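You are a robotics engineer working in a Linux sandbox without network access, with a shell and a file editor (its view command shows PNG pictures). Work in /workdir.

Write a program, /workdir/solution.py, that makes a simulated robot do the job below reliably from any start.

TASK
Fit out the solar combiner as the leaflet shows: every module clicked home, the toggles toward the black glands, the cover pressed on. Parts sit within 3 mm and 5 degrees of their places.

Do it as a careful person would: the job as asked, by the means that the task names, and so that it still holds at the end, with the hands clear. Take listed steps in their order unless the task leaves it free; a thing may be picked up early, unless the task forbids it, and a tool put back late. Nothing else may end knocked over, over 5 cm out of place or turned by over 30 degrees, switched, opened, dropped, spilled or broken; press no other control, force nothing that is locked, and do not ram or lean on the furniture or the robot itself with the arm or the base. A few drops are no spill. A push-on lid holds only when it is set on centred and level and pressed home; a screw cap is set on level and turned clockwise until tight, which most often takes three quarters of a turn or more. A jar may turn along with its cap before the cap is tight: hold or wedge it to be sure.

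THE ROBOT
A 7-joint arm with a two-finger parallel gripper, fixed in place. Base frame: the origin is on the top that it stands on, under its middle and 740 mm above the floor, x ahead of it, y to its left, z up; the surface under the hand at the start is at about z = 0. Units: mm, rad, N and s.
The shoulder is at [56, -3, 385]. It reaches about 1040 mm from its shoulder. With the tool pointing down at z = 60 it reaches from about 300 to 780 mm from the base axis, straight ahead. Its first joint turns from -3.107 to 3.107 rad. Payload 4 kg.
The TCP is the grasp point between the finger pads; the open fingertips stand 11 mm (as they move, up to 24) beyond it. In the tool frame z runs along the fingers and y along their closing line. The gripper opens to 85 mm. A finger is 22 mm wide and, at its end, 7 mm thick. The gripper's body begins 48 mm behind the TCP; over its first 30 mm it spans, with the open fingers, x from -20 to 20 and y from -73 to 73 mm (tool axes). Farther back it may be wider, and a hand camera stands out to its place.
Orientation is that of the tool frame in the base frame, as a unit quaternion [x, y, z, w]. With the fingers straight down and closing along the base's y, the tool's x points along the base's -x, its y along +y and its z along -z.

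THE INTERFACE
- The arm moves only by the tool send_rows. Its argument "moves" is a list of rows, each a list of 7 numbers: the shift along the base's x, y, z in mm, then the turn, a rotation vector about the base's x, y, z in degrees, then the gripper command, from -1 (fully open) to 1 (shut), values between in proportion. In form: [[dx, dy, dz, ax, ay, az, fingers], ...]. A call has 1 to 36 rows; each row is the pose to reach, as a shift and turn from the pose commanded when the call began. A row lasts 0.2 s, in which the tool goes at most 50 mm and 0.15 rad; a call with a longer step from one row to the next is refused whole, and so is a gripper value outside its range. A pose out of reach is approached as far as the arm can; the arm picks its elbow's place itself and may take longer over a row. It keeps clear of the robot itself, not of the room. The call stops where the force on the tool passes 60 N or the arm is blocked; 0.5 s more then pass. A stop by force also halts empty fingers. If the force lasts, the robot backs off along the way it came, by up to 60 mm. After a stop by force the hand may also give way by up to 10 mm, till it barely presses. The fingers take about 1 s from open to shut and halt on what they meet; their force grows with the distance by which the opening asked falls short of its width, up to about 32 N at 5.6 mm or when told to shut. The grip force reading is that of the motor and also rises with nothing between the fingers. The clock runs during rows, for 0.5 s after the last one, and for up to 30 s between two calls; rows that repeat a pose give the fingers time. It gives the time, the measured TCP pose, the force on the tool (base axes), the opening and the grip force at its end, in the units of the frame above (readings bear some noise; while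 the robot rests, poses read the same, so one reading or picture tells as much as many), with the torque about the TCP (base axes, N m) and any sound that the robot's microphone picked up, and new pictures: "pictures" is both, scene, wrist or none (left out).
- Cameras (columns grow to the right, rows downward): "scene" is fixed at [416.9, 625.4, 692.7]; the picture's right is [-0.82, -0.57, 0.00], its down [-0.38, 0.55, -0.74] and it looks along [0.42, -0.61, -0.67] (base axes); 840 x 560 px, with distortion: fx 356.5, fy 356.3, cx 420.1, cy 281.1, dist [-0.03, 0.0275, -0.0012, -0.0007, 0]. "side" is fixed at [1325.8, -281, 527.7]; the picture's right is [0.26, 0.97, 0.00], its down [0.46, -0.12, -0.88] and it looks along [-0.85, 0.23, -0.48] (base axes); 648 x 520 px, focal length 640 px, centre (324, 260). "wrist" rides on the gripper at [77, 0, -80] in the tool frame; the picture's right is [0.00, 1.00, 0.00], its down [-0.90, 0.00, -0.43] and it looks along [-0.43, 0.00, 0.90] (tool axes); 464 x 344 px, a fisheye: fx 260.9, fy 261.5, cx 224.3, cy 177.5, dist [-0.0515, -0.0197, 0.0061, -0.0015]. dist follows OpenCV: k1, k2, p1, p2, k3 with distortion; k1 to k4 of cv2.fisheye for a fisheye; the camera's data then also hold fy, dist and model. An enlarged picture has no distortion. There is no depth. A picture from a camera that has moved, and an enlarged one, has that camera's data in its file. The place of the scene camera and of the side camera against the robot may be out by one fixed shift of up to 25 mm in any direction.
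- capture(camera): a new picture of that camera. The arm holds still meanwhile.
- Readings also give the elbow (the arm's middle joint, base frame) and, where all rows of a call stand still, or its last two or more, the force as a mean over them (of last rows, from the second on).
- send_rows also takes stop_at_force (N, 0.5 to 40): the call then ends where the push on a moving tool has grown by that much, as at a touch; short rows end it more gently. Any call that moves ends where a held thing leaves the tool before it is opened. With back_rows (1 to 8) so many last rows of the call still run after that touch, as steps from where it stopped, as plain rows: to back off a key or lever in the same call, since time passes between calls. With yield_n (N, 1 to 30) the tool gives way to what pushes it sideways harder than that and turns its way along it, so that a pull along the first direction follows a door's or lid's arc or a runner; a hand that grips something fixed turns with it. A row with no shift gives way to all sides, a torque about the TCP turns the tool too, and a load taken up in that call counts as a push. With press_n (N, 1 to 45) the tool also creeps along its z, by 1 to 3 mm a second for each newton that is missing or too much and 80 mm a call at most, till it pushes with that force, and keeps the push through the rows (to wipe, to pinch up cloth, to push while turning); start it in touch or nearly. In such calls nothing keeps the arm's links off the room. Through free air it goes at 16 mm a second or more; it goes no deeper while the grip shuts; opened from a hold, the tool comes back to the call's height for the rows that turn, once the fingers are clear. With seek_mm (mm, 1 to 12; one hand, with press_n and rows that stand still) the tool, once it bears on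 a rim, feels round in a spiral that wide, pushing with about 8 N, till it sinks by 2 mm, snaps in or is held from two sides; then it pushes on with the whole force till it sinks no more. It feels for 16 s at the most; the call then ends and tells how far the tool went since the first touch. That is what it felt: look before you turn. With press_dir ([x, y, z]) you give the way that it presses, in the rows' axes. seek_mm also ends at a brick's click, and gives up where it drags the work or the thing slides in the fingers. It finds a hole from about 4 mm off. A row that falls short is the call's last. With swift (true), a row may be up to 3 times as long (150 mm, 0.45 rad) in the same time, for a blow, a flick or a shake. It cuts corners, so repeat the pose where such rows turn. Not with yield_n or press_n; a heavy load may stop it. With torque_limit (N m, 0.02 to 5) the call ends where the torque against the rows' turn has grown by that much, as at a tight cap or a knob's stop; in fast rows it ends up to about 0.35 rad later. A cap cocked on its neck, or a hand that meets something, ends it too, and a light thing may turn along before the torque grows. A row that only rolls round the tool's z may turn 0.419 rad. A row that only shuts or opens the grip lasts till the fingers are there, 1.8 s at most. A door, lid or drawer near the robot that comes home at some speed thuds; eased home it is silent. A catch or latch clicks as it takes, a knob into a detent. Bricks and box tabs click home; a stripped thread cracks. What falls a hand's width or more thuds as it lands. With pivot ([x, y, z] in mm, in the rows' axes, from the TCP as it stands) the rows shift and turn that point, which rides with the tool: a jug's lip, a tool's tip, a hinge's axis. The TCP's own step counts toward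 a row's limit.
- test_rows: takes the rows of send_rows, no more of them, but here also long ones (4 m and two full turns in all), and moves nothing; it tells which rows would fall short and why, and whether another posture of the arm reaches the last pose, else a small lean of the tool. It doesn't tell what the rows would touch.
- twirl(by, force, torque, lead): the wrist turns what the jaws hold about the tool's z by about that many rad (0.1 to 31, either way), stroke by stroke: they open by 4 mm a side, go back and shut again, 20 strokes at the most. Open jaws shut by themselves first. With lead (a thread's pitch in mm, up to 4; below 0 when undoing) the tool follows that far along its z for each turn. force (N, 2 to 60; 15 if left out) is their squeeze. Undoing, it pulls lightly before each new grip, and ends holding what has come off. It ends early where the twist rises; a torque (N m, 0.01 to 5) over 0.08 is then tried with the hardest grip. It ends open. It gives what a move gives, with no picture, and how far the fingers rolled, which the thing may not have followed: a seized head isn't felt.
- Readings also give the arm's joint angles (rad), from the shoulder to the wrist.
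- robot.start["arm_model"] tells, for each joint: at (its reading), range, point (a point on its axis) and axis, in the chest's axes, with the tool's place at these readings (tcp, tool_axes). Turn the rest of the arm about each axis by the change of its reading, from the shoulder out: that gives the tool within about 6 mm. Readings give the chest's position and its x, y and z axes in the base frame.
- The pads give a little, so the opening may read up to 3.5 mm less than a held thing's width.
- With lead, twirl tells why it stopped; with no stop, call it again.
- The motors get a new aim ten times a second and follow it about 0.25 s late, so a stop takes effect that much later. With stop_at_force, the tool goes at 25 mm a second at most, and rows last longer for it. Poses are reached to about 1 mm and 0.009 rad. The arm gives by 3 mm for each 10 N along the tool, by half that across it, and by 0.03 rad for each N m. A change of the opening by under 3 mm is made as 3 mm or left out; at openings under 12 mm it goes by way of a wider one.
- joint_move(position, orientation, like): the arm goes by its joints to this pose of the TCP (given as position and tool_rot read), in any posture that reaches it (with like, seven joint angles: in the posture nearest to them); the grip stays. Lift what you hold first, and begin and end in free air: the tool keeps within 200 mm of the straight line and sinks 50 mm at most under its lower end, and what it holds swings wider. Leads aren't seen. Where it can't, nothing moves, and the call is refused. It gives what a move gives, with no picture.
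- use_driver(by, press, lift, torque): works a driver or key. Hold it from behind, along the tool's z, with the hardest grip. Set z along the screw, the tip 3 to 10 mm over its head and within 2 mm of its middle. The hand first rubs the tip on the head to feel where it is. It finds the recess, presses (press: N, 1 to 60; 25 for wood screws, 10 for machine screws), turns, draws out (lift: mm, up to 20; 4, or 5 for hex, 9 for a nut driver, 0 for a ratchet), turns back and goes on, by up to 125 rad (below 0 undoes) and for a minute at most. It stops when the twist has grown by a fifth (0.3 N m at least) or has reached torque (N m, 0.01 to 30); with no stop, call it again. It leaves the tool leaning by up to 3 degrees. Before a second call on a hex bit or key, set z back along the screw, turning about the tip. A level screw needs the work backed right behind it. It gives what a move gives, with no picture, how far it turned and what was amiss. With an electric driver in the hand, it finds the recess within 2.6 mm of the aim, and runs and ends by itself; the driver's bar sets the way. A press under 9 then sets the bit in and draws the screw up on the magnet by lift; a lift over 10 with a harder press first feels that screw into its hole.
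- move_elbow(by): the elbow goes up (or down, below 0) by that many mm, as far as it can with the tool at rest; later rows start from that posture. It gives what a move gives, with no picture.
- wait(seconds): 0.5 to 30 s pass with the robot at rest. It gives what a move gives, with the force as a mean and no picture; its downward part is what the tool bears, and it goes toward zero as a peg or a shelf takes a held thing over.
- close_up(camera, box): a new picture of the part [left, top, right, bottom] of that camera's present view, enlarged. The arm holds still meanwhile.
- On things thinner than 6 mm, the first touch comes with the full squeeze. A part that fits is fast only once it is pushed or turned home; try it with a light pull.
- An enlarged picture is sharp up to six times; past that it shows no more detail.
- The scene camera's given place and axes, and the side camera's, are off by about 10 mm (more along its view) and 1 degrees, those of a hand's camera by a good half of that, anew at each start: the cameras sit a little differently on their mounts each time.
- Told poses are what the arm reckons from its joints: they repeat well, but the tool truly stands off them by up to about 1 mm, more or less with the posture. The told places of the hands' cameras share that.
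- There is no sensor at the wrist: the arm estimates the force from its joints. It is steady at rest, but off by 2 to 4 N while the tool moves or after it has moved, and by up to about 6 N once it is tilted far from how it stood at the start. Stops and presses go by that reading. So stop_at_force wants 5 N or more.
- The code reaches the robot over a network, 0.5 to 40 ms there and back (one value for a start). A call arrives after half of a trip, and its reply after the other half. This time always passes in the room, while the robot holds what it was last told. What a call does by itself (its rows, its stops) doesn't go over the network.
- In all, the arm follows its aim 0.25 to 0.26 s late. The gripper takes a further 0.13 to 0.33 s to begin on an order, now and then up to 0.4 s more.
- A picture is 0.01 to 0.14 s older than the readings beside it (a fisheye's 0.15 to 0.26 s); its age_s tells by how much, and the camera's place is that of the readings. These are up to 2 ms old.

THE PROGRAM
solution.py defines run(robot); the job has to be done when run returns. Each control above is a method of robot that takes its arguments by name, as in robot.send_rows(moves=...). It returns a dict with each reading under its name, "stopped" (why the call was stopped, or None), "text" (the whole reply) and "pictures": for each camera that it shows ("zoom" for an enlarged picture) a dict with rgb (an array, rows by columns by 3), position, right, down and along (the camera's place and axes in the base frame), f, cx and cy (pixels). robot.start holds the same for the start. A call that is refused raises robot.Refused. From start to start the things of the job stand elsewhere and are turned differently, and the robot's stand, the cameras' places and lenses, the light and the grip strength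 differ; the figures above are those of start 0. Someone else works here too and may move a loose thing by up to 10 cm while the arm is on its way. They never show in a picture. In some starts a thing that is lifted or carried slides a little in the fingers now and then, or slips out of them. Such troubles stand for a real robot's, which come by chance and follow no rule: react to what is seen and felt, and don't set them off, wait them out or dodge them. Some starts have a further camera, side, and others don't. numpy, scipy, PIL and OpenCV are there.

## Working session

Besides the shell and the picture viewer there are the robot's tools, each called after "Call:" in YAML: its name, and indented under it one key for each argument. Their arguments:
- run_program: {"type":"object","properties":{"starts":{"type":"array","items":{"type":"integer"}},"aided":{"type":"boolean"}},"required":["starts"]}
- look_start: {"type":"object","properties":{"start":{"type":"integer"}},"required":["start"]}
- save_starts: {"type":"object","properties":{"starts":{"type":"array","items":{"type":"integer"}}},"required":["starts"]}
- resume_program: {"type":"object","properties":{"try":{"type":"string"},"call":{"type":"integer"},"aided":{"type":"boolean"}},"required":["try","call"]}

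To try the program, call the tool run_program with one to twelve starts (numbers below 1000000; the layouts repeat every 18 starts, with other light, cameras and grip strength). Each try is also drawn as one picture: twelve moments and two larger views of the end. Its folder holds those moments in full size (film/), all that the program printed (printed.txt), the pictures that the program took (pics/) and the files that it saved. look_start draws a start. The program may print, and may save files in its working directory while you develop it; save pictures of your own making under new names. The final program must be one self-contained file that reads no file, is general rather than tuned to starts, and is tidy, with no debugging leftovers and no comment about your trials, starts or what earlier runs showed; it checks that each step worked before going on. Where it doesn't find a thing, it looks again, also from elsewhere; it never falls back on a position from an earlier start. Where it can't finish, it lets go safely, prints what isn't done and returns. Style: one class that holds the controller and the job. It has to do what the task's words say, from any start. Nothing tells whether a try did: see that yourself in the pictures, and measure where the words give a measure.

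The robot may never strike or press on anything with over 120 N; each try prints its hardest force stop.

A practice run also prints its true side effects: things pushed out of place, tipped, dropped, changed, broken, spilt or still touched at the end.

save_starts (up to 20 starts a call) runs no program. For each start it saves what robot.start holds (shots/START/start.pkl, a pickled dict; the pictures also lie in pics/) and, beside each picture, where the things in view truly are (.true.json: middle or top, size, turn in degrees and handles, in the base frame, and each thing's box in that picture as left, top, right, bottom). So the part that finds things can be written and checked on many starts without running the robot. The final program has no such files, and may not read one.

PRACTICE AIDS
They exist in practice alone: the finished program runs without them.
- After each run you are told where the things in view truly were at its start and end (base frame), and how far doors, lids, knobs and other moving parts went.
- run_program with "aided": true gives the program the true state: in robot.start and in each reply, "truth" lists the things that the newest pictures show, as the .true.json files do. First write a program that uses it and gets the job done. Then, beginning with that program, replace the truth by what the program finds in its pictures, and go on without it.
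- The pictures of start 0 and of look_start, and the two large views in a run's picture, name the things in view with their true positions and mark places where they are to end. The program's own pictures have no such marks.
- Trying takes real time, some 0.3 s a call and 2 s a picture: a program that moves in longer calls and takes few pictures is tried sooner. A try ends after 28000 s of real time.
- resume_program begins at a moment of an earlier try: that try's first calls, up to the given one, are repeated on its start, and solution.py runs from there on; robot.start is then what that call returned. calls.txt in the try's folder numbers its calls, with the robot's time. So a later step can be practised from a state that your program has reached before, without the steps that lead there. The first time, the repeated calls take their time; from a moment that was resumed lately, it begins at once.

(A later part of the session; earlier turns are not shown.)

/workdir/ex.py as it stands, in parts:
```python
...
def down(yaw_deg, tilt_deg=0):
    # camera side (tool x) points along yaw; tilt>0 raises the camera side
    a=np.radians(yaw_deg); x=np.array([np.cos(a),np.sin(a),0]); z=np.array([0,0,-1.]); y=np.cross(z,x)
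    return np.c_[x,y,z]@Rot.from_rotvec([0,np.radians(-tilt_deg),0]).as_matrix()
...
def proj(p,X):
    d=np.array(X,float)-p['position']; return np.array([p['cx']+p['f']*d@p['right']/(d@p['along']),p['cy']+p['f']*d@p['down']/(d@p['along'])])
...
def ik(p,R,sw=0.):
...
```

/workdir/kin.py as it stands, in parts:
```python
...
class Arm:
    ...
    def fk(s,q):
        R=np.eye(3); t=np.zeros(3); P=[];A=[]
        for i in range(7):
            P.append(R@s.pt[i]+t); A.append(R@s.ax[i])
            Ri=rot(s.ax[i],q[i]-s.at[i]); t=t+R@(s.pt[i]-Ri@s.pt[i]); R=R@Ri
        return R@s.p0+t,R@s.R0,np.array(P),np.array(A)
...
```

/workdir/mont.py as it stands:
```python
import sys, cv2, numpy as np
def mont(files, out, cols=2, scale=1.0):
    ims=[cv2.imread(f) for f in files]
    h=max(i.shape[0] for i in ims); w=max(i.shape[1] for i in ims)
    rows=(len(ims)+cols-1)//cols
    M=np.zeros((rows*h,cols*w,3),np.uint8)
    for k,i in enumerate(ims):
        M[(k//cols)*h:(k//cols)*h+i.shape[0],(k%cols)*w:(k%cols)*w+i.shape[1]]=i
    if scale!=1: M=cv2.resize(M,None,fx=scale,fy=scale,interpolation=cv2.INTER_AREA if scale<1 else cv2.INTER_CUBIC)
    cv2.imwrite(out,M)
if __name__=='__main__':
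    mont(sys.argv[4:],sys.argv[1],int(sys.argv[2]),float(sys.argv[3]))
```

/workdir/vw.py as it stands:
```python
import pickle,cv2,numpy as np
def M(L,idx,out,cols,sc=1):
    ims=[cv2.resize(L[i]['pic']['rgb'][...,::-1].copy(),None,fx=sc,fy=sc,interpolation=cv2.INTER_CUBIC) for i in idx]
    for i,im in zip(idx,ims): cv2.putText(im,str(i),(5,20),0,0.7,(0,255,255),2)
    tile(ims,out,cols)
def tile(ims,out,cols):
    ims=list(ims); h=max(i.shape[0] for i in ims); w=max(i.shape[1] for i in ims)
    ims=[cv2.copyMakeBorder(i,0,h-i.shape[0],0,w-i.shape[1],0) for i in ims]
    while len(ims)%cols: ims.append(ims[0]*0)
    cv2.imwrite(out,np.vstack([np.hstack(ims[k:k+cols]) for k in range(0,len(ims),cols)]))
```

View /workdir/v/a.png

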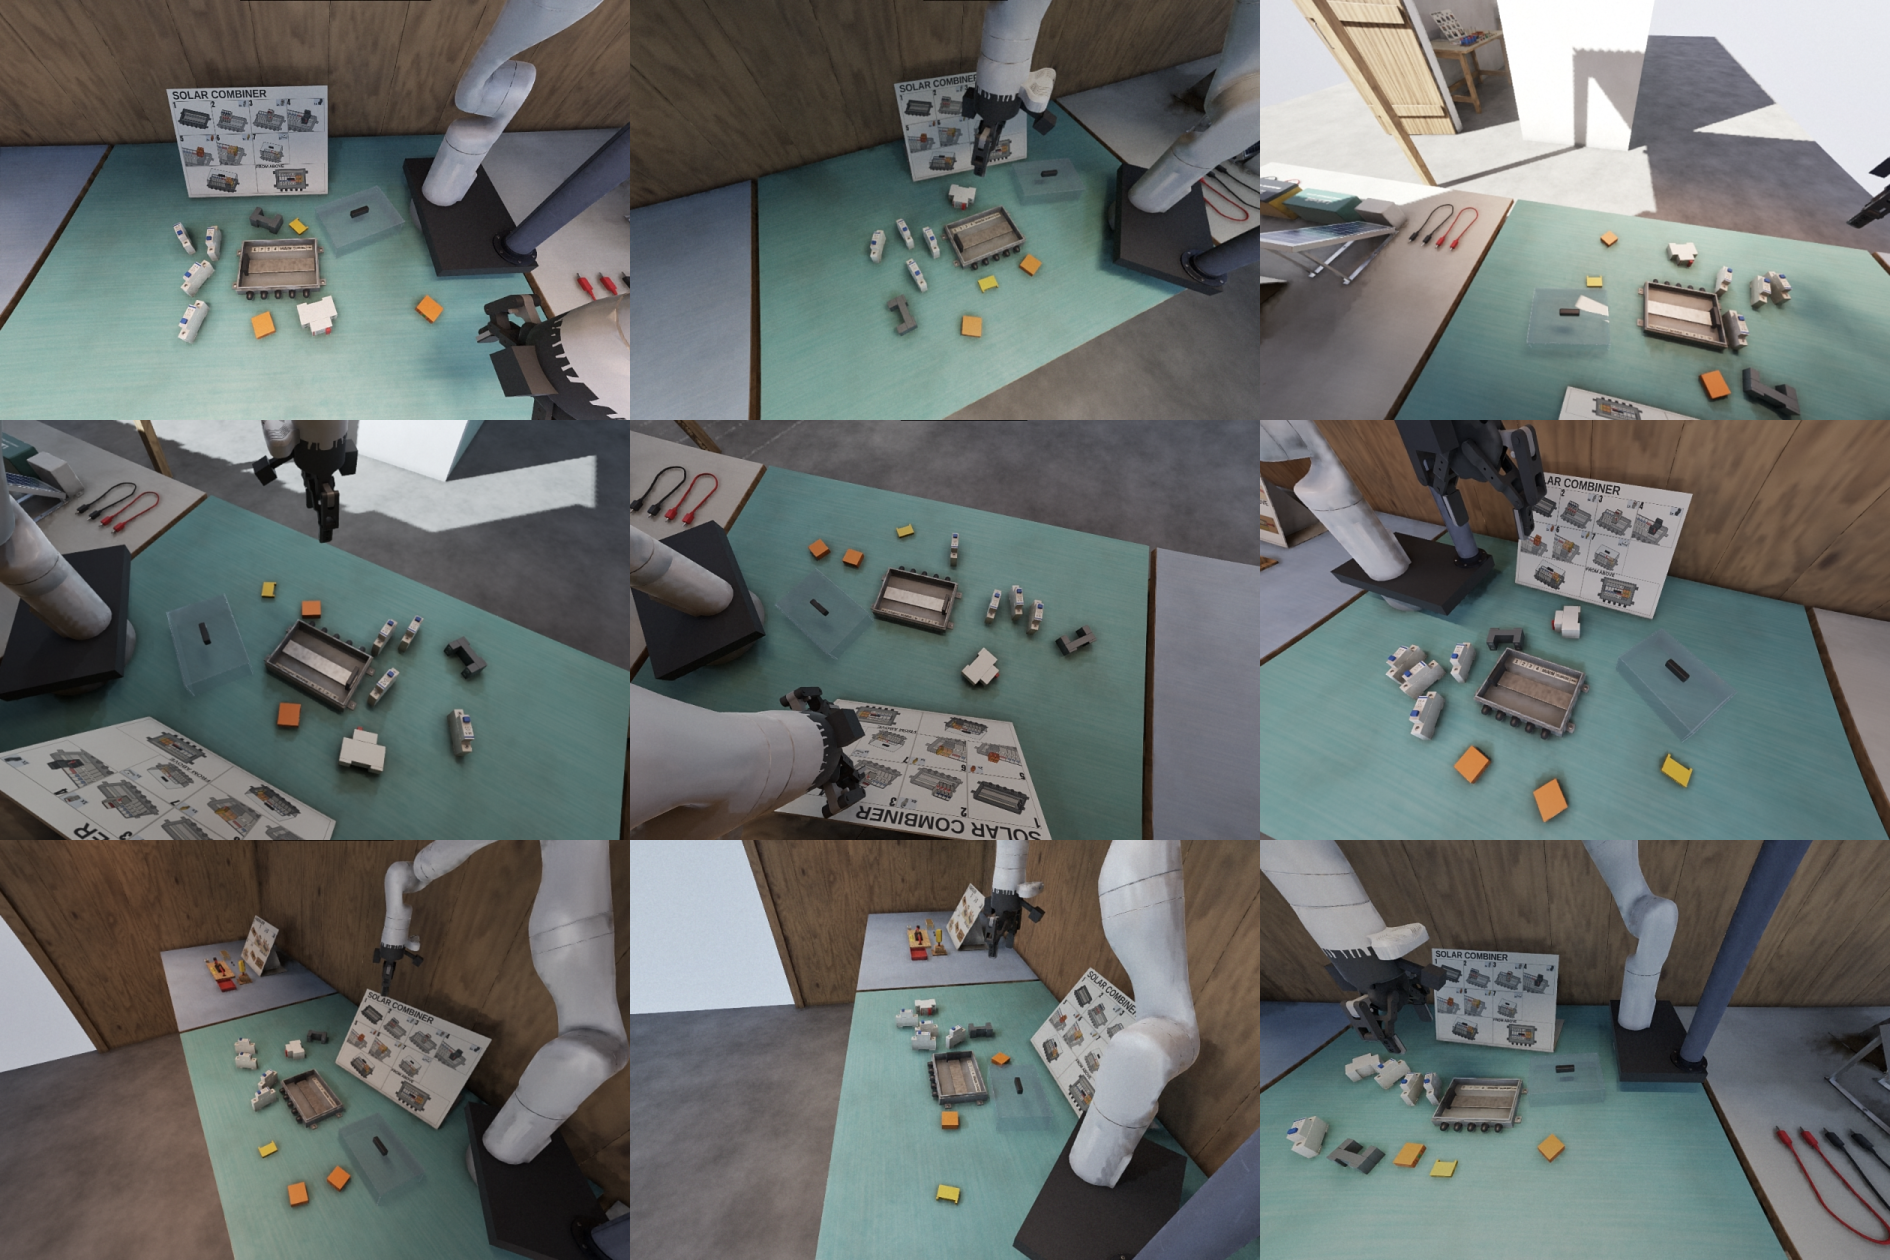

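View /workdir/v/b.png

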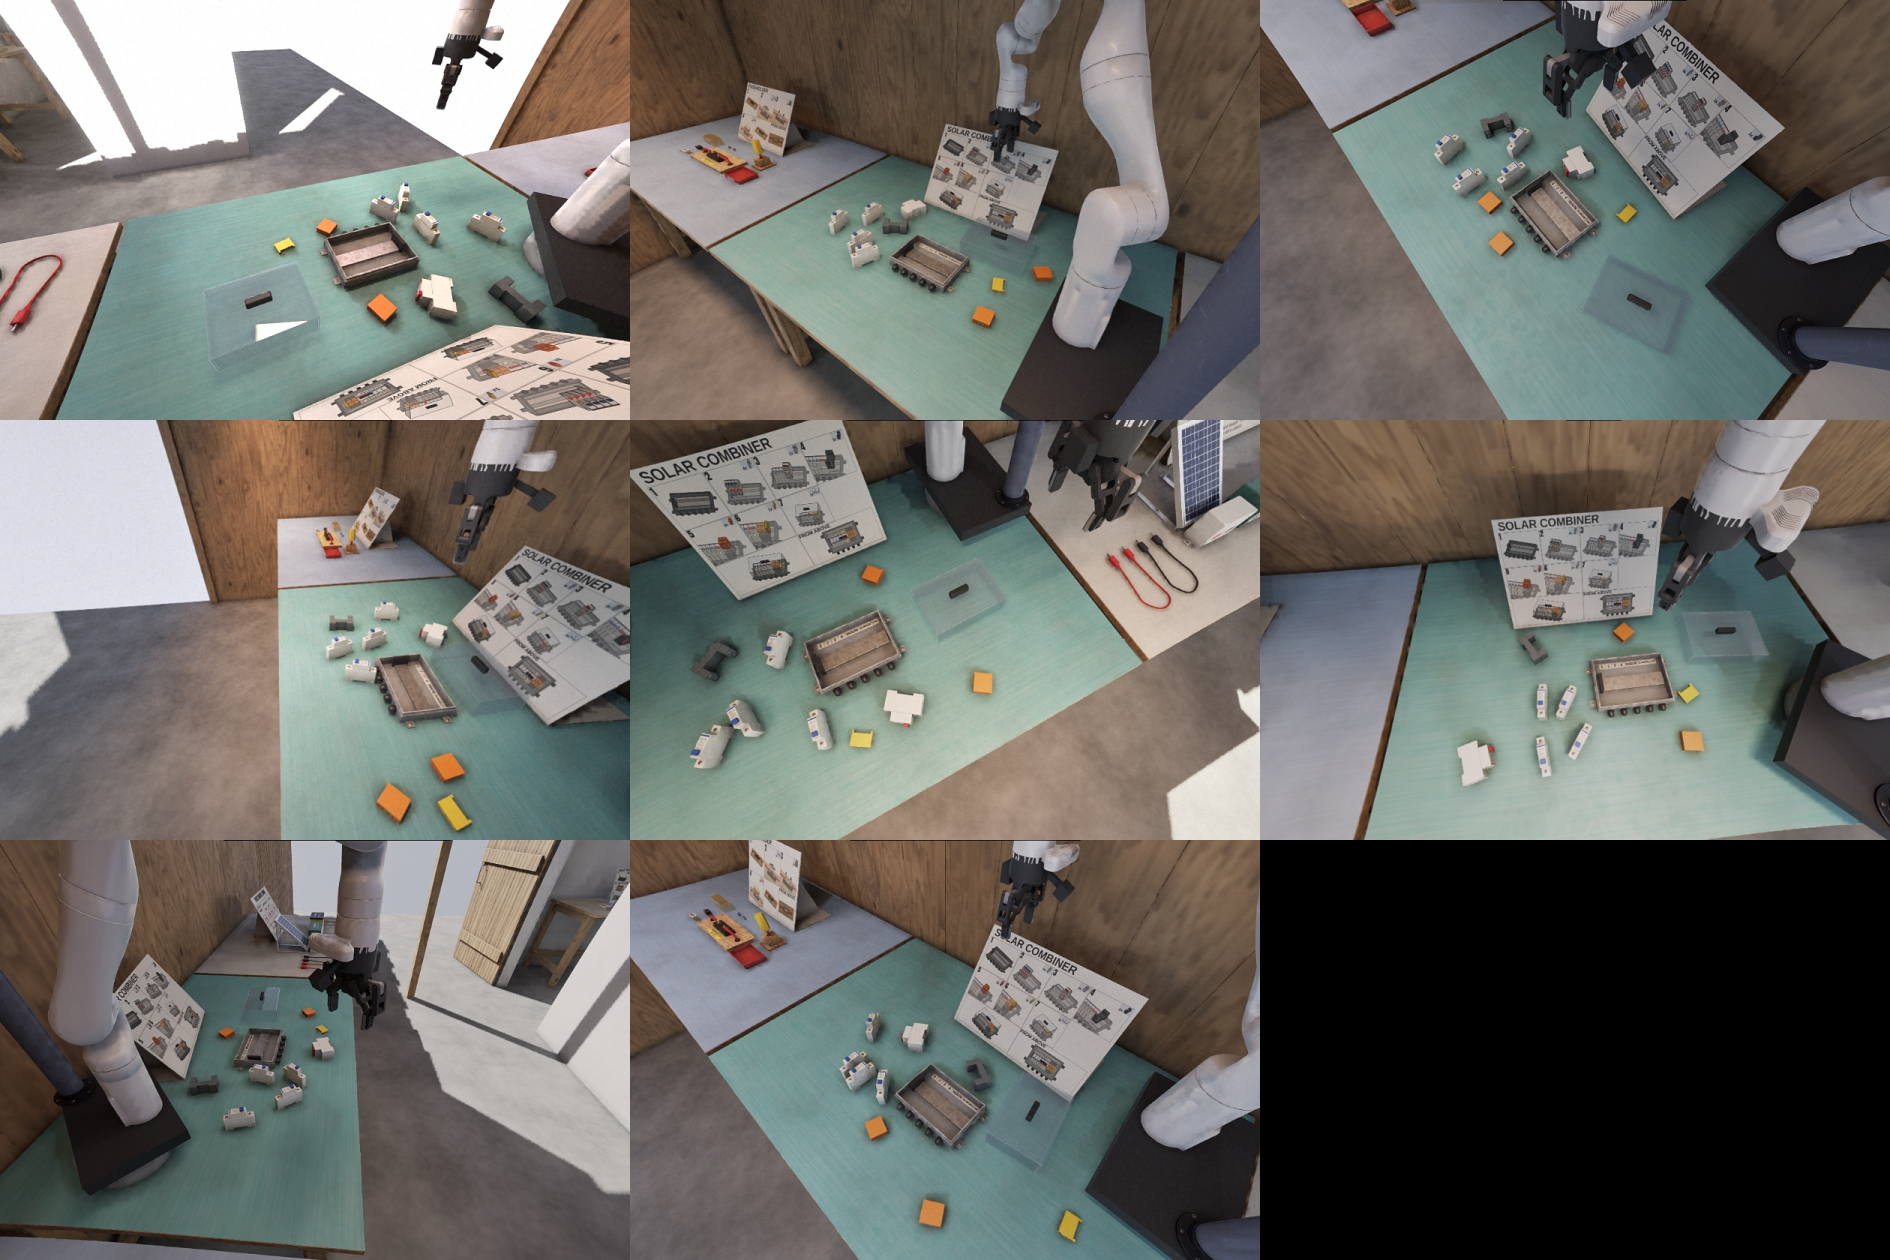

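```bash
cd /workdir && grep -n "joint angles" runs/009_start14/calls.txt | head -3; sed -n 1,14p runs/009_start14/calls.txt | cut -c1-250; ls runs/009_start14 runs/009_start14/pics | head; cat > stf.py <<'E'
from ex import *; from kin import Arm
from scipy.optimize import least_squares
np.set_printoptions(precision=2,suppress=True,linewidth=150)
a=Arm(pickle.load(open('shots/14/start.pkl','rb')))
p=np.array([543.4,345,76.]);R=down(180.06)
F=np.array([[-6.2,-4.6,17.3,-.085,.14,0],[-9.5,-2.5,3.3,.035,-.125,-.075],[-2.9,-9,2.8,0,-.13,.11],[0,.2,.2,-.45,-.11,-.05],[.9,.3,.5,0,-.2,0],[-.5,.15,0,-.07,-.11,-.51]])
X=np.diag([0,0,0,0,0,0.]);X[0,2]=-10;X[1,0]=6-.15;X[2,1]=6-.15;X[3,3]=X[4,4]=X[5,5]=np.radians(1)
for sw in (0,.2,-.2,.4,-.4):
  q=ik(p,R,sw);_,_,P,A=a.fk(q);J=np.r_[np.cross(A,p-P).T/1000,A.T]
  def pred(k):
    C=J@np.diag(1/np.exp(k[[0,0,0,0,1,1,1]]))@J.T
    return -(X*[1e-3,1e-3,1e-3,1,1,1])@np.linalg.inv(C)
  s=least_squares(lambda k:((pred(k)-F)*[1,1,1,3,3,3]).ravel(),np.log([400,100.]));print(sw,q,np.exp(s.x),s.cost)
  if sw==0: print(pred(s.x));print(F); C=J@np.diag(1/np.exp(s.x[[0,0,0,0,1,1,1]]))@J.T; d=C@[0,0,-28,0,0,0];print(d[:3]*1000,np.degrees(d[3:]))
E
python3 stf.py
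```

```text
1 3.0 s joint_move
2 4.0 s wait
3 6.9 s send_rows
4 8.4 s send_rows
5 9.5 s send_rows
6 11.3 s send_rows
7 12.7 s send_rows
8 14.2 s send_rows
9 16.3 s send_rows
10 18.2 s send_rows
11 19.3 s send_rows
12 20.4 s send_rows
13 21.5 s send_rows
14 23.1 s send_rows
runs/009_start14:
calls.txt
film
film.png
pics
printed.txt
solution.py

runs/009_start14/pics:
000_scene.json
0 [ 0.62  1.04 -0.    1.28  0.    0.83  2.52] [34.23  0.  ] 238.71920235657933
[[-0.84 -0.62  0.97  0.19 -0.26  0.  ]
 [-3.48 -2.19  0.49  0.68 -1.07  0.  ]
 [-2.19 -2.04  0.36  0.63 -0.68  0.  ]
 [ 2.03  1.89 -0.33 -0.59  0.63 -0.  ]
 [-3.2  -2.02  0.45  0.63 -0.99  0.  ]
 [ 0.01  0.01 -0.   -0.    0.   -0.  ]]
[[-6.2  -4.6  17.3  -0.09  0.14  0.  ]
 [-9.5  -2.5   3.3   0.04 -0.12 -0.07]
 [-2.9  -9.    2.8   0.   -0.13  0.11]
 [ 0.    0.2   0.2  -0.45 -0.11 -0.05]
 [ 0.9   0.3   0.5   0.   -0.2   0.  ]
 [-0.5   0.15  0.   -0.07 -0.11 -0.51]]
[-190012.51  670710.28   -1947.27] [ 124350.69   34952.51 -111851.53]
0.2 [ 0.5   1.05 -0.23  1.28  0.27  0.85  2.34] [34.41  0.  ] 239.25846715841945
-0.2 [ 0.74  1.05  0.23  1.28 -0.27  0.85  2.7 ] [34.54  0.  ] 238.2624344001528
0.4 [ 0.39  1.08 -0.46  1.28  0.52  0.9   2.18] [34.11  0.  ] 239.92854073570317
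-0.4 [ 0.84  1.08  0.46  1.28 -0.52  0.9   2.87] [34.21  0.  ] 237.94687367838944
```

```bash
cd /workdir && cat > rect.py <<'E'
import pickle,cv2,numpy as np
from vw import tile
ims=[]
for s in range(18):
    st=pickle.load(open(f'shots/{s}/start.pkl','rb')); p=st['pictures']['scene']
    g=np.arange(-400,400,2.); X,Y=np.meshgrid(g,-g); P=np.stack([X,Y,X*0+100],-1).reshape(-1,3)
    c=(P-p['position'])@np.c_[p['right'],p['down'],p['along']]
    K=np.array([[p['f'],0,p['cx']],[0,p['fy'],p['cy']],[0,0,1]])
    u=cv2.projectPoints(c,np.zeros(3),np.zeros(3),K,np.array(p['dist'],float))[0].reshape(400,400,2).astype(np.float32)
    im=cv2.remap(p['rgb'][...,::-1].copy(),u[...,0],u[...,1],1); im=(255*(im/255.)**.6).astype(np.uint8)
    for k in range(0,400,50): cv2.line(im,(k,0),(k,400),(0,255,255) if k==200 else (0,120,120)); cv2.line(im,(0,k),(400,k),(0,255,255) if k==200 else (0,120,120))
    cv2.putText(im,str(s),(5,20),0,.7,(0,0,255),2); ims.append(im)
tile(ims,'v/a.png',5)
E
python3 rect.py
```

```text
(no output)
```

View /workdir/v/a.png

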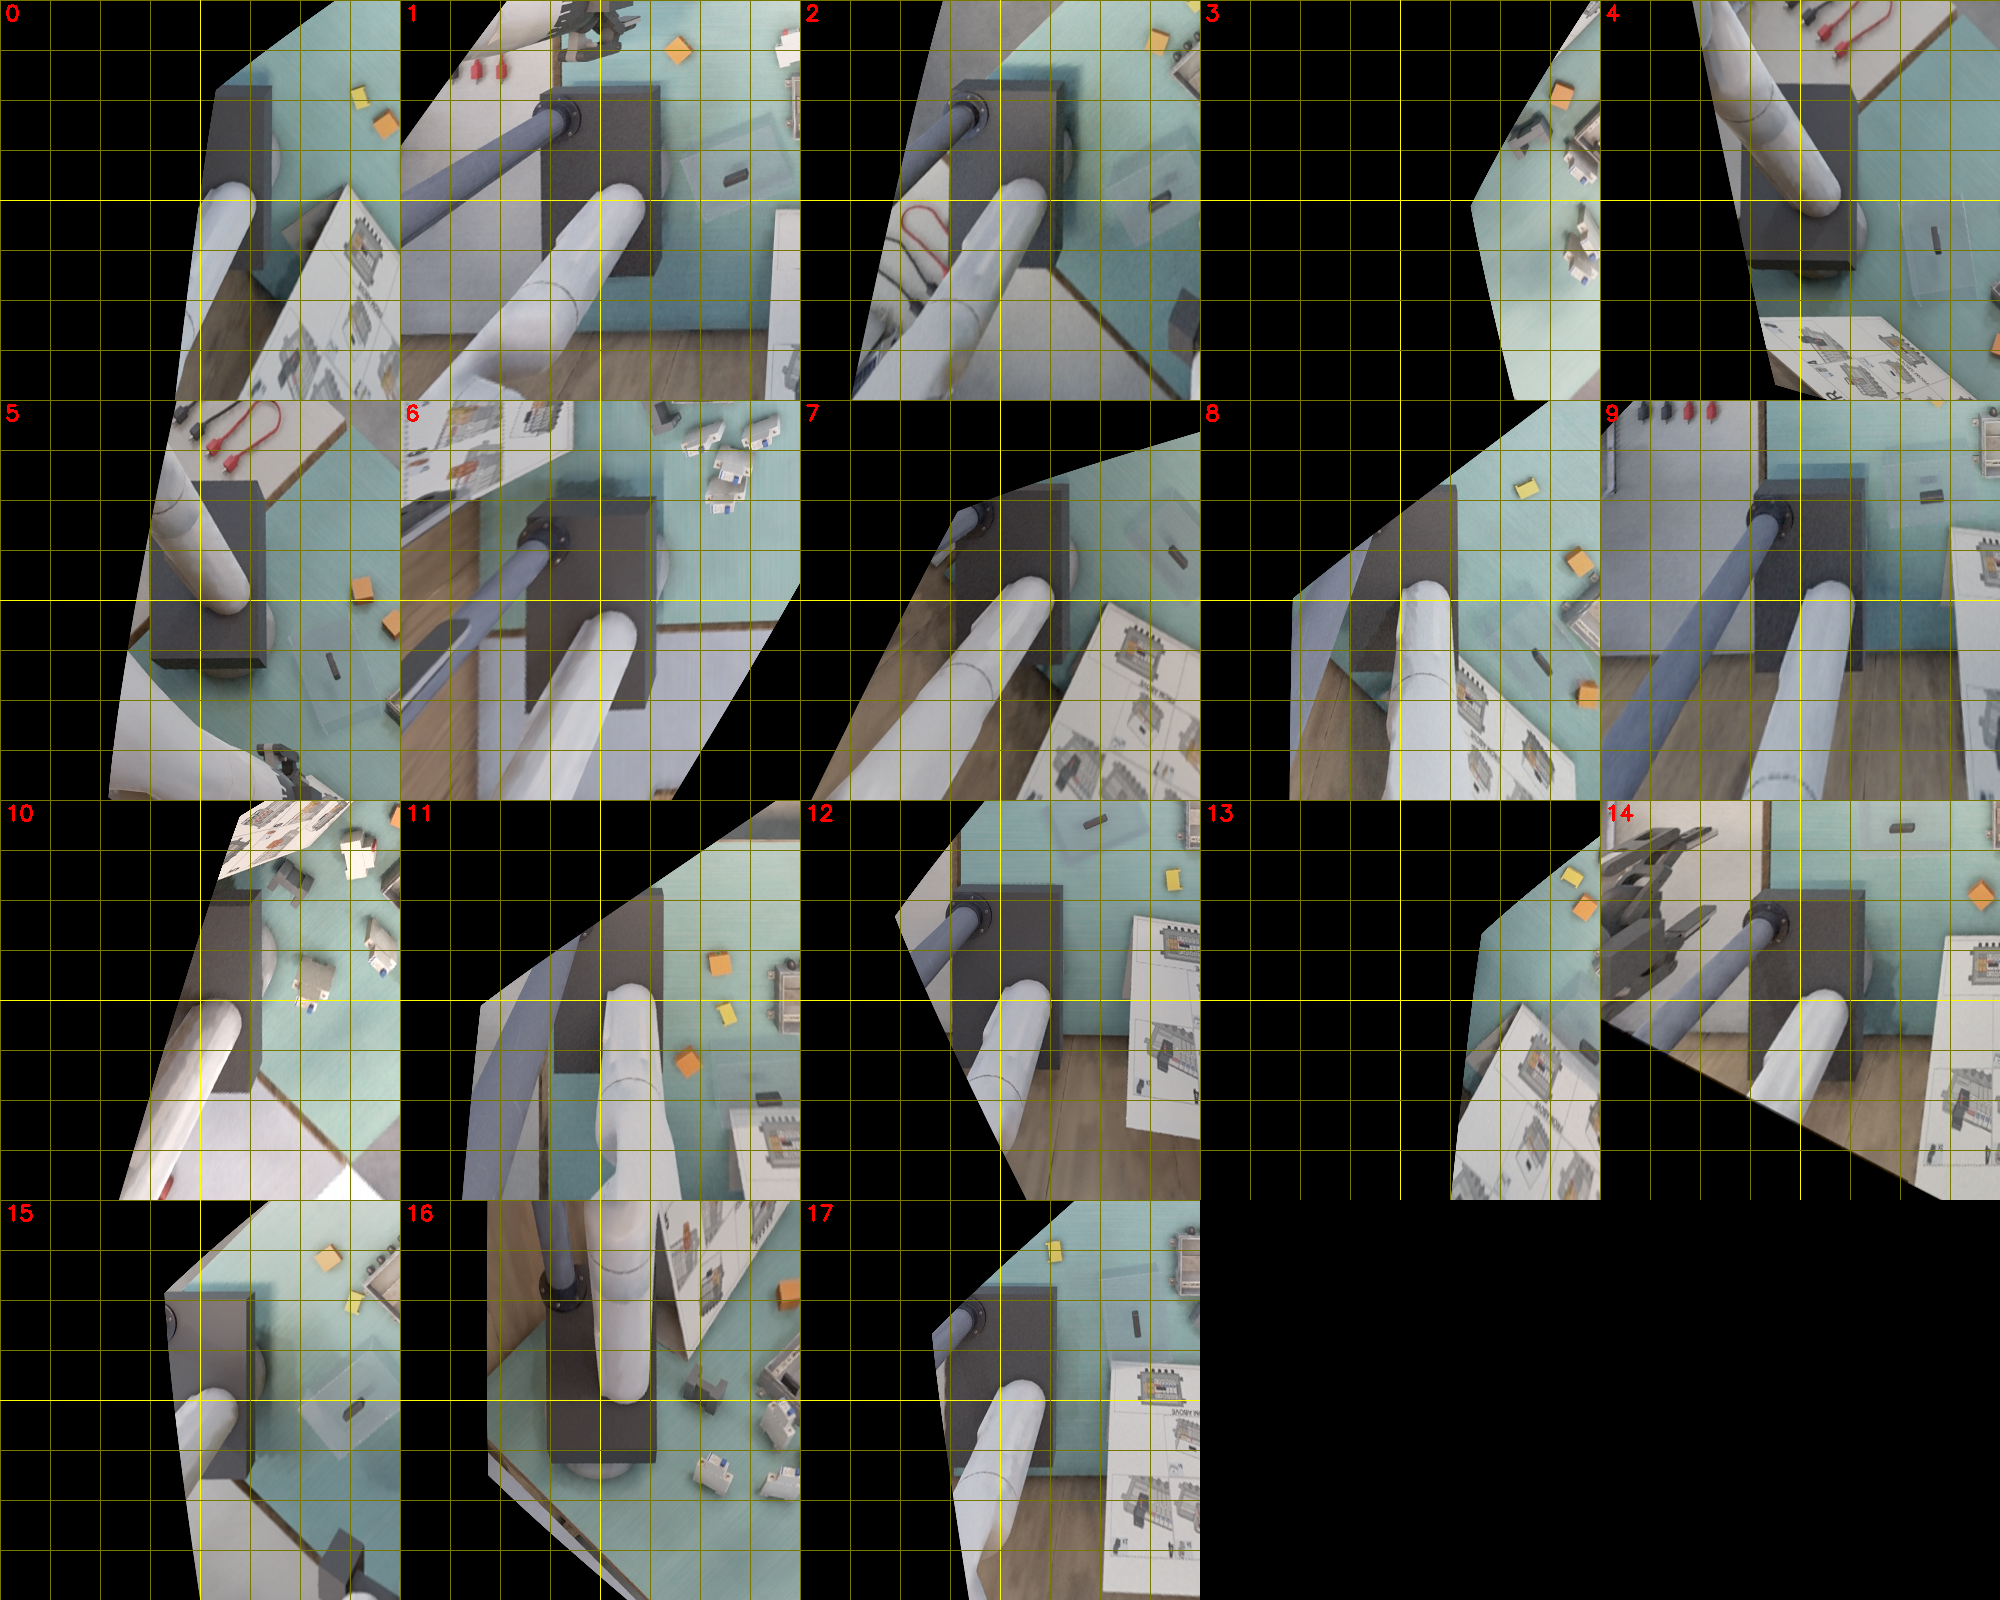

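```bash
cd /workdir && cat >> stf.py <<'E'
q=ik(p,R,0);_,_,P,A=a.fk(q);J=np.cross(A,p-P).T/1000
K=-(F[:3,:3].T@np.linalg.inv(X[:3,:3].T)); K=(K+K.T)/2; print(K,np.linalg.eigh(K)); Cm=np.linalg.inv(K); print(Cm)
z=R[:,2]
for nm,B in dict(a=[J[:,:4]@J[:,:4].T,J[:,4:]@J[:,4:].T],b=[J@J.T,np.eye(3)],c=[J[:,:4]@J[:,:4].T,J[:,4:]@J[:,4:].T,np.eye(3)],d=[J[:,:4]@J[:,:4].T,J[:,4:]@J[:,4:].T,np.eye(3)+np.outer(z,z)],e=[J@J.T]).items():
    M=np.array([b.ravel() for b in B]).T; c=np.linalg.lstsq(M,Cm.ravel(),rcond=None)[0]; print(nm,c,(M@c-Cm.ravel()))
E
python3 stf.py | tail -18
```

```text
[-190012.51  670710.28   -1947.27] [ 124350.69   34952.51 -111851.53]
0.2 [ 0.5   1.05 -0.23  1.28  0.27  0.85  2.34] [34.41  0.  ] 239.25846715841945
-0.2 [ 0.74  1.05  0.23  1.28 -0.27  0.85  2.7 ] [34.54  0.  ] 238.2624344001528
0.4 [ 0.39  1.08 -0.46  1.28  0.52  0.9   2.18] [34.11  0.  ] 239.92854073570317
-0.4 [ 0.84  1.08  0.46  1.28 -0.52  0.9   2.87] [34.21  0.  ] 237.94687367838944
[[ 1.62  0.46 -0.59]
 [ 0.46  1.54 -0.47]
 [-0.59 -0.47  1.73]] EighResult(eigenvalues=array([1.08, 1.16, 2.66]), eigenvectors=array([[-0.8 , -0.14, -0.59],
       [ 0.23,  0.83, -0.51],
       [-0.56,  0.54,  0.63]]))
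[[ 0.74 -0.16  0.21]
 [-0.16  0.74  0.15]
 [ 0.21  0.15  0.69]]
a [1.23 1.37] [-0.04  0.01  0.09  0.01  0.05  0.08  0.09  0.08 -0.19]
b [0.83 0.28] [ 0.01  0.05 -0.01  0.05  0.07  0.   -0.01  0.   -0.07]
c [ 0.85 -0.7   0.35] [-0.04  0.02 -0.    0.02  0.04  0.01 -0.    0.01  0.  ]
d [0.93 1.15 0.16] [-0.04  0.05  0.02  0.05  0.02  0.02  0.02  0.02  0.01]
e [1.24] [-0.05  0.    0.09  0.    0.04  0.08  0.09  0.08 -0.19]
```

Call:
save_starts:
  starts: [18,19,20,21,22,23,24,25,26,27,28,29,30,31,32,33,34,35]

```text
shots/18: start.pkl, pics/000_scene.true.json, pics/000_wrist.true.json, pics/000_side.true.json
shots/19: start.pkl, pics/000_scene.true.json, pics/000_wrist.true.json, pics/000_side.true.json
shots/20: start.pkl, pics/000_scene.true.json, pics/000_wrist.true.json, pics/000_side.true.json
shots/21: start.pkl, pics/000_scene.true.json, pics/000_wrist.true.json, pics/000_side.true.json
shots/22: start.pkl, pics/000_scene.true.json, pics/000_wrist.true.json, pics/000_side.true.json
shots/23: start.pkl, pics/000_scene.true.json, pics/000_wrist.true.json, pics/000_side.true.json
shots/24: start.pkl, pics/000_scene.true.json, pics/000_wrist.true.json, pics/000_side.true.json
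shots/25: start.pkl, pics/000_scene.true.json, pics/000_wrist.true.json, pics/000_side.true.json
shots/26: start.pkl, pics/000_scene.true.json, pics/000_wrist.true.json, pics/000_side.true.json
shots/27: start.pkl, pics/000_scene.true.json, pics/000_wrist.true.json, pics/000_side.true.json
shots/28: start.pkl, pics/000_scene.true.json, pics/000_wrist.true.json, pics/000_side.true.json
shots/29: start.pkl, pics/000_scene.true.json, pics/000_wrist.true.json, pics/000_side.true.json
shots/30: start.pkl, pics/000_scene.true.json, pics/000_wrist.true.json, pics/000_side.true.json
shots/31: start.pkl, pics/000_scene.true.json, pics/000_wrist.true.json, pics/000_side.true.json
shots/32: start.pkl, pics/000_scene.true.json, pics/000_wrist.true.json, pics/000_side.true.json
shots/33: start.pkl, pics/000_scene.true.json, pics/000_wrist.true.json, pics/000_side.true.json
shots/34: start.pkl, pics/000_scene.true.json, pics/000_wrist.true.json, pics/000_side.true.json
shots/35: start.pkl, pics/000_scene.true.json, pics/000_wrist.true.json, pics/000_side.true.json
```

```bash
cd /workdir && cat > chk.py <<'E'
import pickle,numpy as np,json
from kin import Arm
np.set_printoptions(precision=1,suppress=True,linewidth=170)
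for s in range(36):
    st=pickle.load(open(f'shots/{s}/start.pkl','rb')); a=Arm(st); p,R,P,A=a.fk(np.zeros(7))
    T=json.load(open(f'shots/{s}/pics/000_scene.true.json'))['things']
    lf=[t for t in T if t['name']=='leaflet']
    print(s,st['chest position'],P[1],p,st['position'],list(st['pictures']),np.array(st['pictures']['scene']['position']),round(st['pictures']['scene']['f']),len(T),[(t['centre'],t['size'],t['yaw']) for t in lf])
print({k:v for k,v in st['pictures']['wrist'].items() if k!='rgb'})
E
python3 chk.py
```

```text
0 [-0.1, 0.1, 384.8] [ 59.9  -5.3 384.8] [  60.     1.5 1429.4] [356.1, -419.9, 289.3] ['scene', 'wrist', 'side'] [416.9 625.4 692.7] 356 11 [([315.0, -278.0, 133.0], [420.0, 193.0, 265.0], 127.0)]
1 [-0.1, -0.2, 384.7] [ 59.9  -5.6 384.7] [  60.     1.2 1429.3] [187.3, 435.4, 289.2] ['scene', 'wrist', 'side'] [399.3 476.1 687.3] 374 10 []
2 [-0.1, 0.0, 384.8] [ 59.9  -5.4 384.8] [  59.7    1.4 1429.5] [480.1, 235.8, 320.6] ['scene', 'wrist', 'side'] [408.5 628.6 686.7] 350 11 [([626.0, -89.0, 133.0], [420.0, 193.0, 265.0], -142.0)]
3 [-0.1, -0.1, 384.8] [ 59.9  -5.4 384.8] [  59.8    1.3 1429.5] [380.4, -242.1, 272.6] ['scene', 'wrist', 'side'] [423.  485.  690.3] 311 10 []
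4 [0.2, -0.2, 384.7] [ 60.2  -5.6 384.7] [  60.2    1.2 1429.4] [542.8, -30.8, 291.7] ['scene', 'wrist', 'side'] [ 405.2 -479.7  685.3] 441 10 []
5 [0.0, 0.0, 384.6] [ 60.   -5.3 384.6] [  59.9    1.3 1429.3] [254.8, -455.8, 264.9] ['scene', 'wrist', 'side'] [ 405.9 -489.6  681.3] 354 11 [([297.0, -537.0, 133.0], [420.0, 193.0, 265.0], 142.0)]
6 [-0.2, -0.2, 384.8] [ 59.8  -5.6 384.8] [  59.8    1.  1429.5] [139.4, 438.4, 348.0] ['scene', 'wrist', 'side'] [376.2 641.1 528.5] 322 11 [([-198.0, 471.0, 133.0], [420.0, 193.0, 265.0], 90.0)]
7 [-0.1, -0.1, 384.8] [ 59.9  -5.5 384.8] [  60.     1.2 1429.4] [410.4, -388.6, 296.0] ['scene', 'wrist', 'side'] [408.8 470.3 694. ] 351 11 [([316.0, -271.0, 133.0], [420.0, 193.0, 265.0], 150.0)]
8 [0.1, -0.2, 384.7] [ 60.1  -5.6 384.7] [  60.1    1.1 1429.4] [459.7, -290.0, 360.0] ['scene', 'wrist', 'side'] [ 69.  475.  694.6] 430 11 [([168.0, -369.0, 133.0], [420.0, 193.0, 265.0], 136.0)]
9 [-0.0, -0.1, 384.7] [ 60.   -5.5 384.7] [  60.     1.3 1429.4] [515.9, 286.2, 277.0] ['scene', 'wrist', 'side'] [221.1 620.2 532.6] 316 11 [([505.0, -83.0, 133.0], [420.0, 193.0, 265.0], 172.0)]
10 [-0.1, -0.0, 384.9] [ 59.9  -5.4 384.9] [  59.9    1.5 1429.6] [414.3, -182.5, 284.7] ['scene', 'wrist', 'side'] [413.5 622.9 533.3] 333 10 []
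11 [0.2, 0.1, 384.7] [ 60.2  -5.3 384.7] [  60.1    1.5 1429.4] [413.0, -353.1, 263.4] ['scene', 'wrist', 'side'] [ 68.3 473.2 696. ] 420 11 [([492.0, -411.0, 133.0], [420.0, 193.0, 265.0], -179.0)]
12 [0.1, -0.0, 384.8] [ 60.1  -5.4 384.8] [  59.9    1.3 1429.5] [480.7, 253.2, 337.1] ['scene', 'wrist', 'side'] [232.2 489.7 682.7] 370 11 [([463.0, -5.0, 133.0], [420.0, 193.0, 265.0], 172.0)]
13 [0.0, 0.2, 384.8] [ 60.   -5.1 384.8] [  60.     1.5 1429.5] [499.9, -99.4, 349.3] ['scene', 'wrist', 'side'] [419.3 474.9 534.9] 349 11 [([301.0, -321.0, 133.0], [420.0, 193.0, 265.0], 134.0)]
14 [0.1, 0.0, 384.7] [ 60.1  -5.4 384.7] [  60.2    1.4 1429.5] [47.6, 416.1, 333.8] ['scene', 'wrist', 'side'] [392.7 636.2 682.6] 389 10 []
15 [0.0, 0.1, 384.8] [ 60.1  -5.3 384.8] [  60.2    1.4 1429.5] [461.0, 179.4, 347.8] ['scene', 'wrist', 'side'] [412.2 484.7 684.5] 342 11 [([727.0, 89.0, 133.0], [420.0, 193.0, 265.0], -135.0)]
16 [-0.1, -0.0, 385.0] [ 60.   -5.4 385. ] [  60.     1.4 1429.6] [455.5, -296.9, 360.4] ['scene', 'wrist', 'side'] [  70.3 -626.3  694.3] 390 10 []
17 [0.1, 0.1, 384.7] [ 60.1  -5.2 384.7] [  60.1    1.4 1429.3] [536.9, -82.4, 331.7] ['scene', 'wrist', 'side'] [235.9 482.2 687.3] 386 11 [([440.0, -93.0, 133.0], [420.0, 193.0, 265.0], 177.0)]
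18 [-0.0, -0.2, 384.9] [ 60.   -5.5 384.9] [  60.1    1.3 1429.5] [536.2, -89.2, 278.8] ['scene', 'wrist', 'side'] [245.4 483.9 533. ] 395 11 [([315.0, -278.0, 133.0], [420.0, 193.0, 265.0], 127.0)]
19 [-0.2, 0.1, 384.8] [ 59.8  -5.3 384.8] [  59.8    1.4 1429.5] [300.9, 405.8, 291.4] ['scene', 'wrist', 'side'] [406.4 637.6 681.9] 344 10 []
20 [0.1, -0.1, 384.9] [ 60.1  -5.5 384.9] [  60.1    1.2 1429.5] [462.9, 204.3, 284.5] ['scene', 'wrist', 'side'] [240.7 485.3 528.5] 346 11 [([626.0, -89.0, 133.0], [420.0, 193.0, 265.0], -142.0)]
21 [0.1, 0.0, 384.9] [ 60.1  -5.4 384.9] [  60.1    1.3 1429.5] [320.0, 398.3, 278.2] ['scene', 'wrist', 'side'] [  54.3 -619.9  693.4] 422 11 [([286.0, 381.0, 133.0], [420.0, 193.0, 265.0], 46.0)]
22 [-0.1, -0.1, 384.7] [ 59.9  -5.5 384.7] [  59.8    1.1 1429.4] [527.5, -129.6, 336.2] ['scene', 'wrist', 'side'] [ 410.4 -478.   687.6] 347 10 []
23 [-0.0, -0.1, 385.0] [ 59.9  -5.5 385. ] [  60.1    1.3 1429.6] [321.0, -287.3, 329.1] ['scene', 'wrist', 'side'] [ 403.3 -621.3  531.8] 339 11 [([297.0, -537.0, 133.0], [420.0, 193.0, 265.0], 142.0)]
24 [0.1, 0.1, 384.7] [ 60.1  -5.3 384.7] [  60.     1.5 1429.3] [118.8, 435.4, 301.8] ['scene', 'wrist', 'side'] [382.7 508.4 524.3] 314 11 [([-198.0, 471.0, 133.0], [420.0, 193.0, 265.0], 90.0)]
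25 [-0.2, 0.1, 384.9] [ 59.8  -5.3 384.9] [  59.9    1.5 1429.5] [483.2, 248.0, 344.7] ['scene', 'wrist', 'side'] [ 64.5 614.8 546.9] 384 10 []
26 [0.0, -0.0, 384.6] [ 60.1  -5.4 384.6] [  60.     1.3 1429.2] [366.1, -384.2, 335.5] ['scene', 'wrist', 'side'] [236.1 620.4 697.7] 382 11 [([168.0, -369.0, 133.0], [420.0, 193.0, 265.0], 136.0)]
27 [-0.1, -0.0, 385.0] [ 59.9  -5.4 385. ] [  59.9    1.3 1429.6] [194.1, 497.5, 253.7] ['scene', 'wrist', 'side'] [392.3 629.  526.2] 351 10 []
28 [-0.0, -0.1, 384.8] [ 60.   -5.5 384.8] [  60.     1.3 1429.5] [488.4, -181.6, 314.6] ['scene', 'wrist', 'side'] [ 229.7 -471.7  532.8] 374 10 []
29 [0.1, -0.1, 384.8] [ 60.1  -5.5 384.8] [  59.9    1.2 1429.5] [353.8, -270.2, 261.9] ['scene', 'wrist', 'side'] [ 66.1 476.1 691.6] 434 11 [([491.0, -411.0, 133.0], [420.0, 193.0, 265.0], -179.0)]
30 [0.0, -0.0, 384.9] [ 60.   -5.4 384.9] [  60.1    1.4 1429.4] [185.8, 459.5, 289.4] ['scene', 'wrist', 'side'] [398.7 487.4 681.5] 409 10 []
31 [-0.0, -0.0, 385.0] [ 60.   -5.4 385. ] [  60.     1.3 1429.6] [513.7, 218.1, 316.6] ['scene', 'wrist', 'side'] [ 61.3 624.1 691.1] 417 10 []
32 [-0.2, 0.1, 384.8] [ 59.8  -5.3 384.8] [  59.8    1.5 1429.4] [531.0, 83.3, 270.4] ['scene', 'wrist', 'side'] [ 73.4 646.  687.2] 322 11 [([489.0, -25.0, 133.0], [420.0, 193.0, 265.0], -179.0)]
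33 [-0.0, -0.1, 384.7] [ 60.   -5.5 384.7] [  59.9    1.3 1429.4] [281.1, 364.4, 341.8] ['scene', 'wrist', 'side'] [396.9 497.8 679.6] 326 10 []
34 [0.1, -0.0, 384.8] [ 60.1  -5.4 384.8] [  60.1    1.4 1429.4] [398.1, 381.2, 318.4] ['scene', 'wrist', 'side'] [  52.1 -620.3  692.5] 386 11 [([234.0, 379.0, 133.0], [420.0, 193.0, 265.0], 57.0)]
35 [0.0, 0.1, 384.7] [ 60.   -5.3 384.7] [  60.1    1.4 1429.4] [575.1, -45.8, 286.2] ['scene', 'wrist', 'side'] [409.6 626.3 688.6] 326 11 [([440.0, -93.0, 133.0], [420.0, 193.0, 265.0], 177.0)]
{'position': array([498.1, -45.7, 365.3]), 'right': array([0., 1., 0.]), 'down': array([ 0.9, -0. ,  0.4]), 'along': array([ 0.4, -0. , -0.9]), 'f': 260.9, 'cx': 224.3, 'cy': 177.5, 'fy': 261.5, 'dist': array([-0.1, -0. ,  0. , -0. ]), 'model': 'fisheye', 'age_s': 0.173}
```

```bash
cd /workdir && cat > chk.py <<'E'
import pickle,numpy as np,cv2
from ex import proj
from vw import tile
ims=[]
for s in range(36):
    st=pickle.load(open(f'shots/{s}/start.pkl','rb')); p=st['pictures']['side']; X=st['pictures']['scene']['position']
    u=proj(p,X); 
    if (u>10).all() and u[0]<640 and u[1]<510 and (X-p['position'])@p['along']>0:
        im=p['rgb'][...,::-1].copy(); cv2.circle(im,tuple(u.astype(int)),40,(0,0,255)); cv2.putText(im,str(s),(5,20),0,.7,(0,0,255),2); ims.append(im)
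print(len(ims))
if ims: tile(ims[:4],'v/a.png',2)
E
python3 chk.py;  python3 mont.py v/b.png 4 0.55 $(for i in 18 19 20 21 22 23 24 25 26 27 28 29 30 31 32 33; do echo shots/$i/pics/000_scene.png; done)
```

```text
0
```

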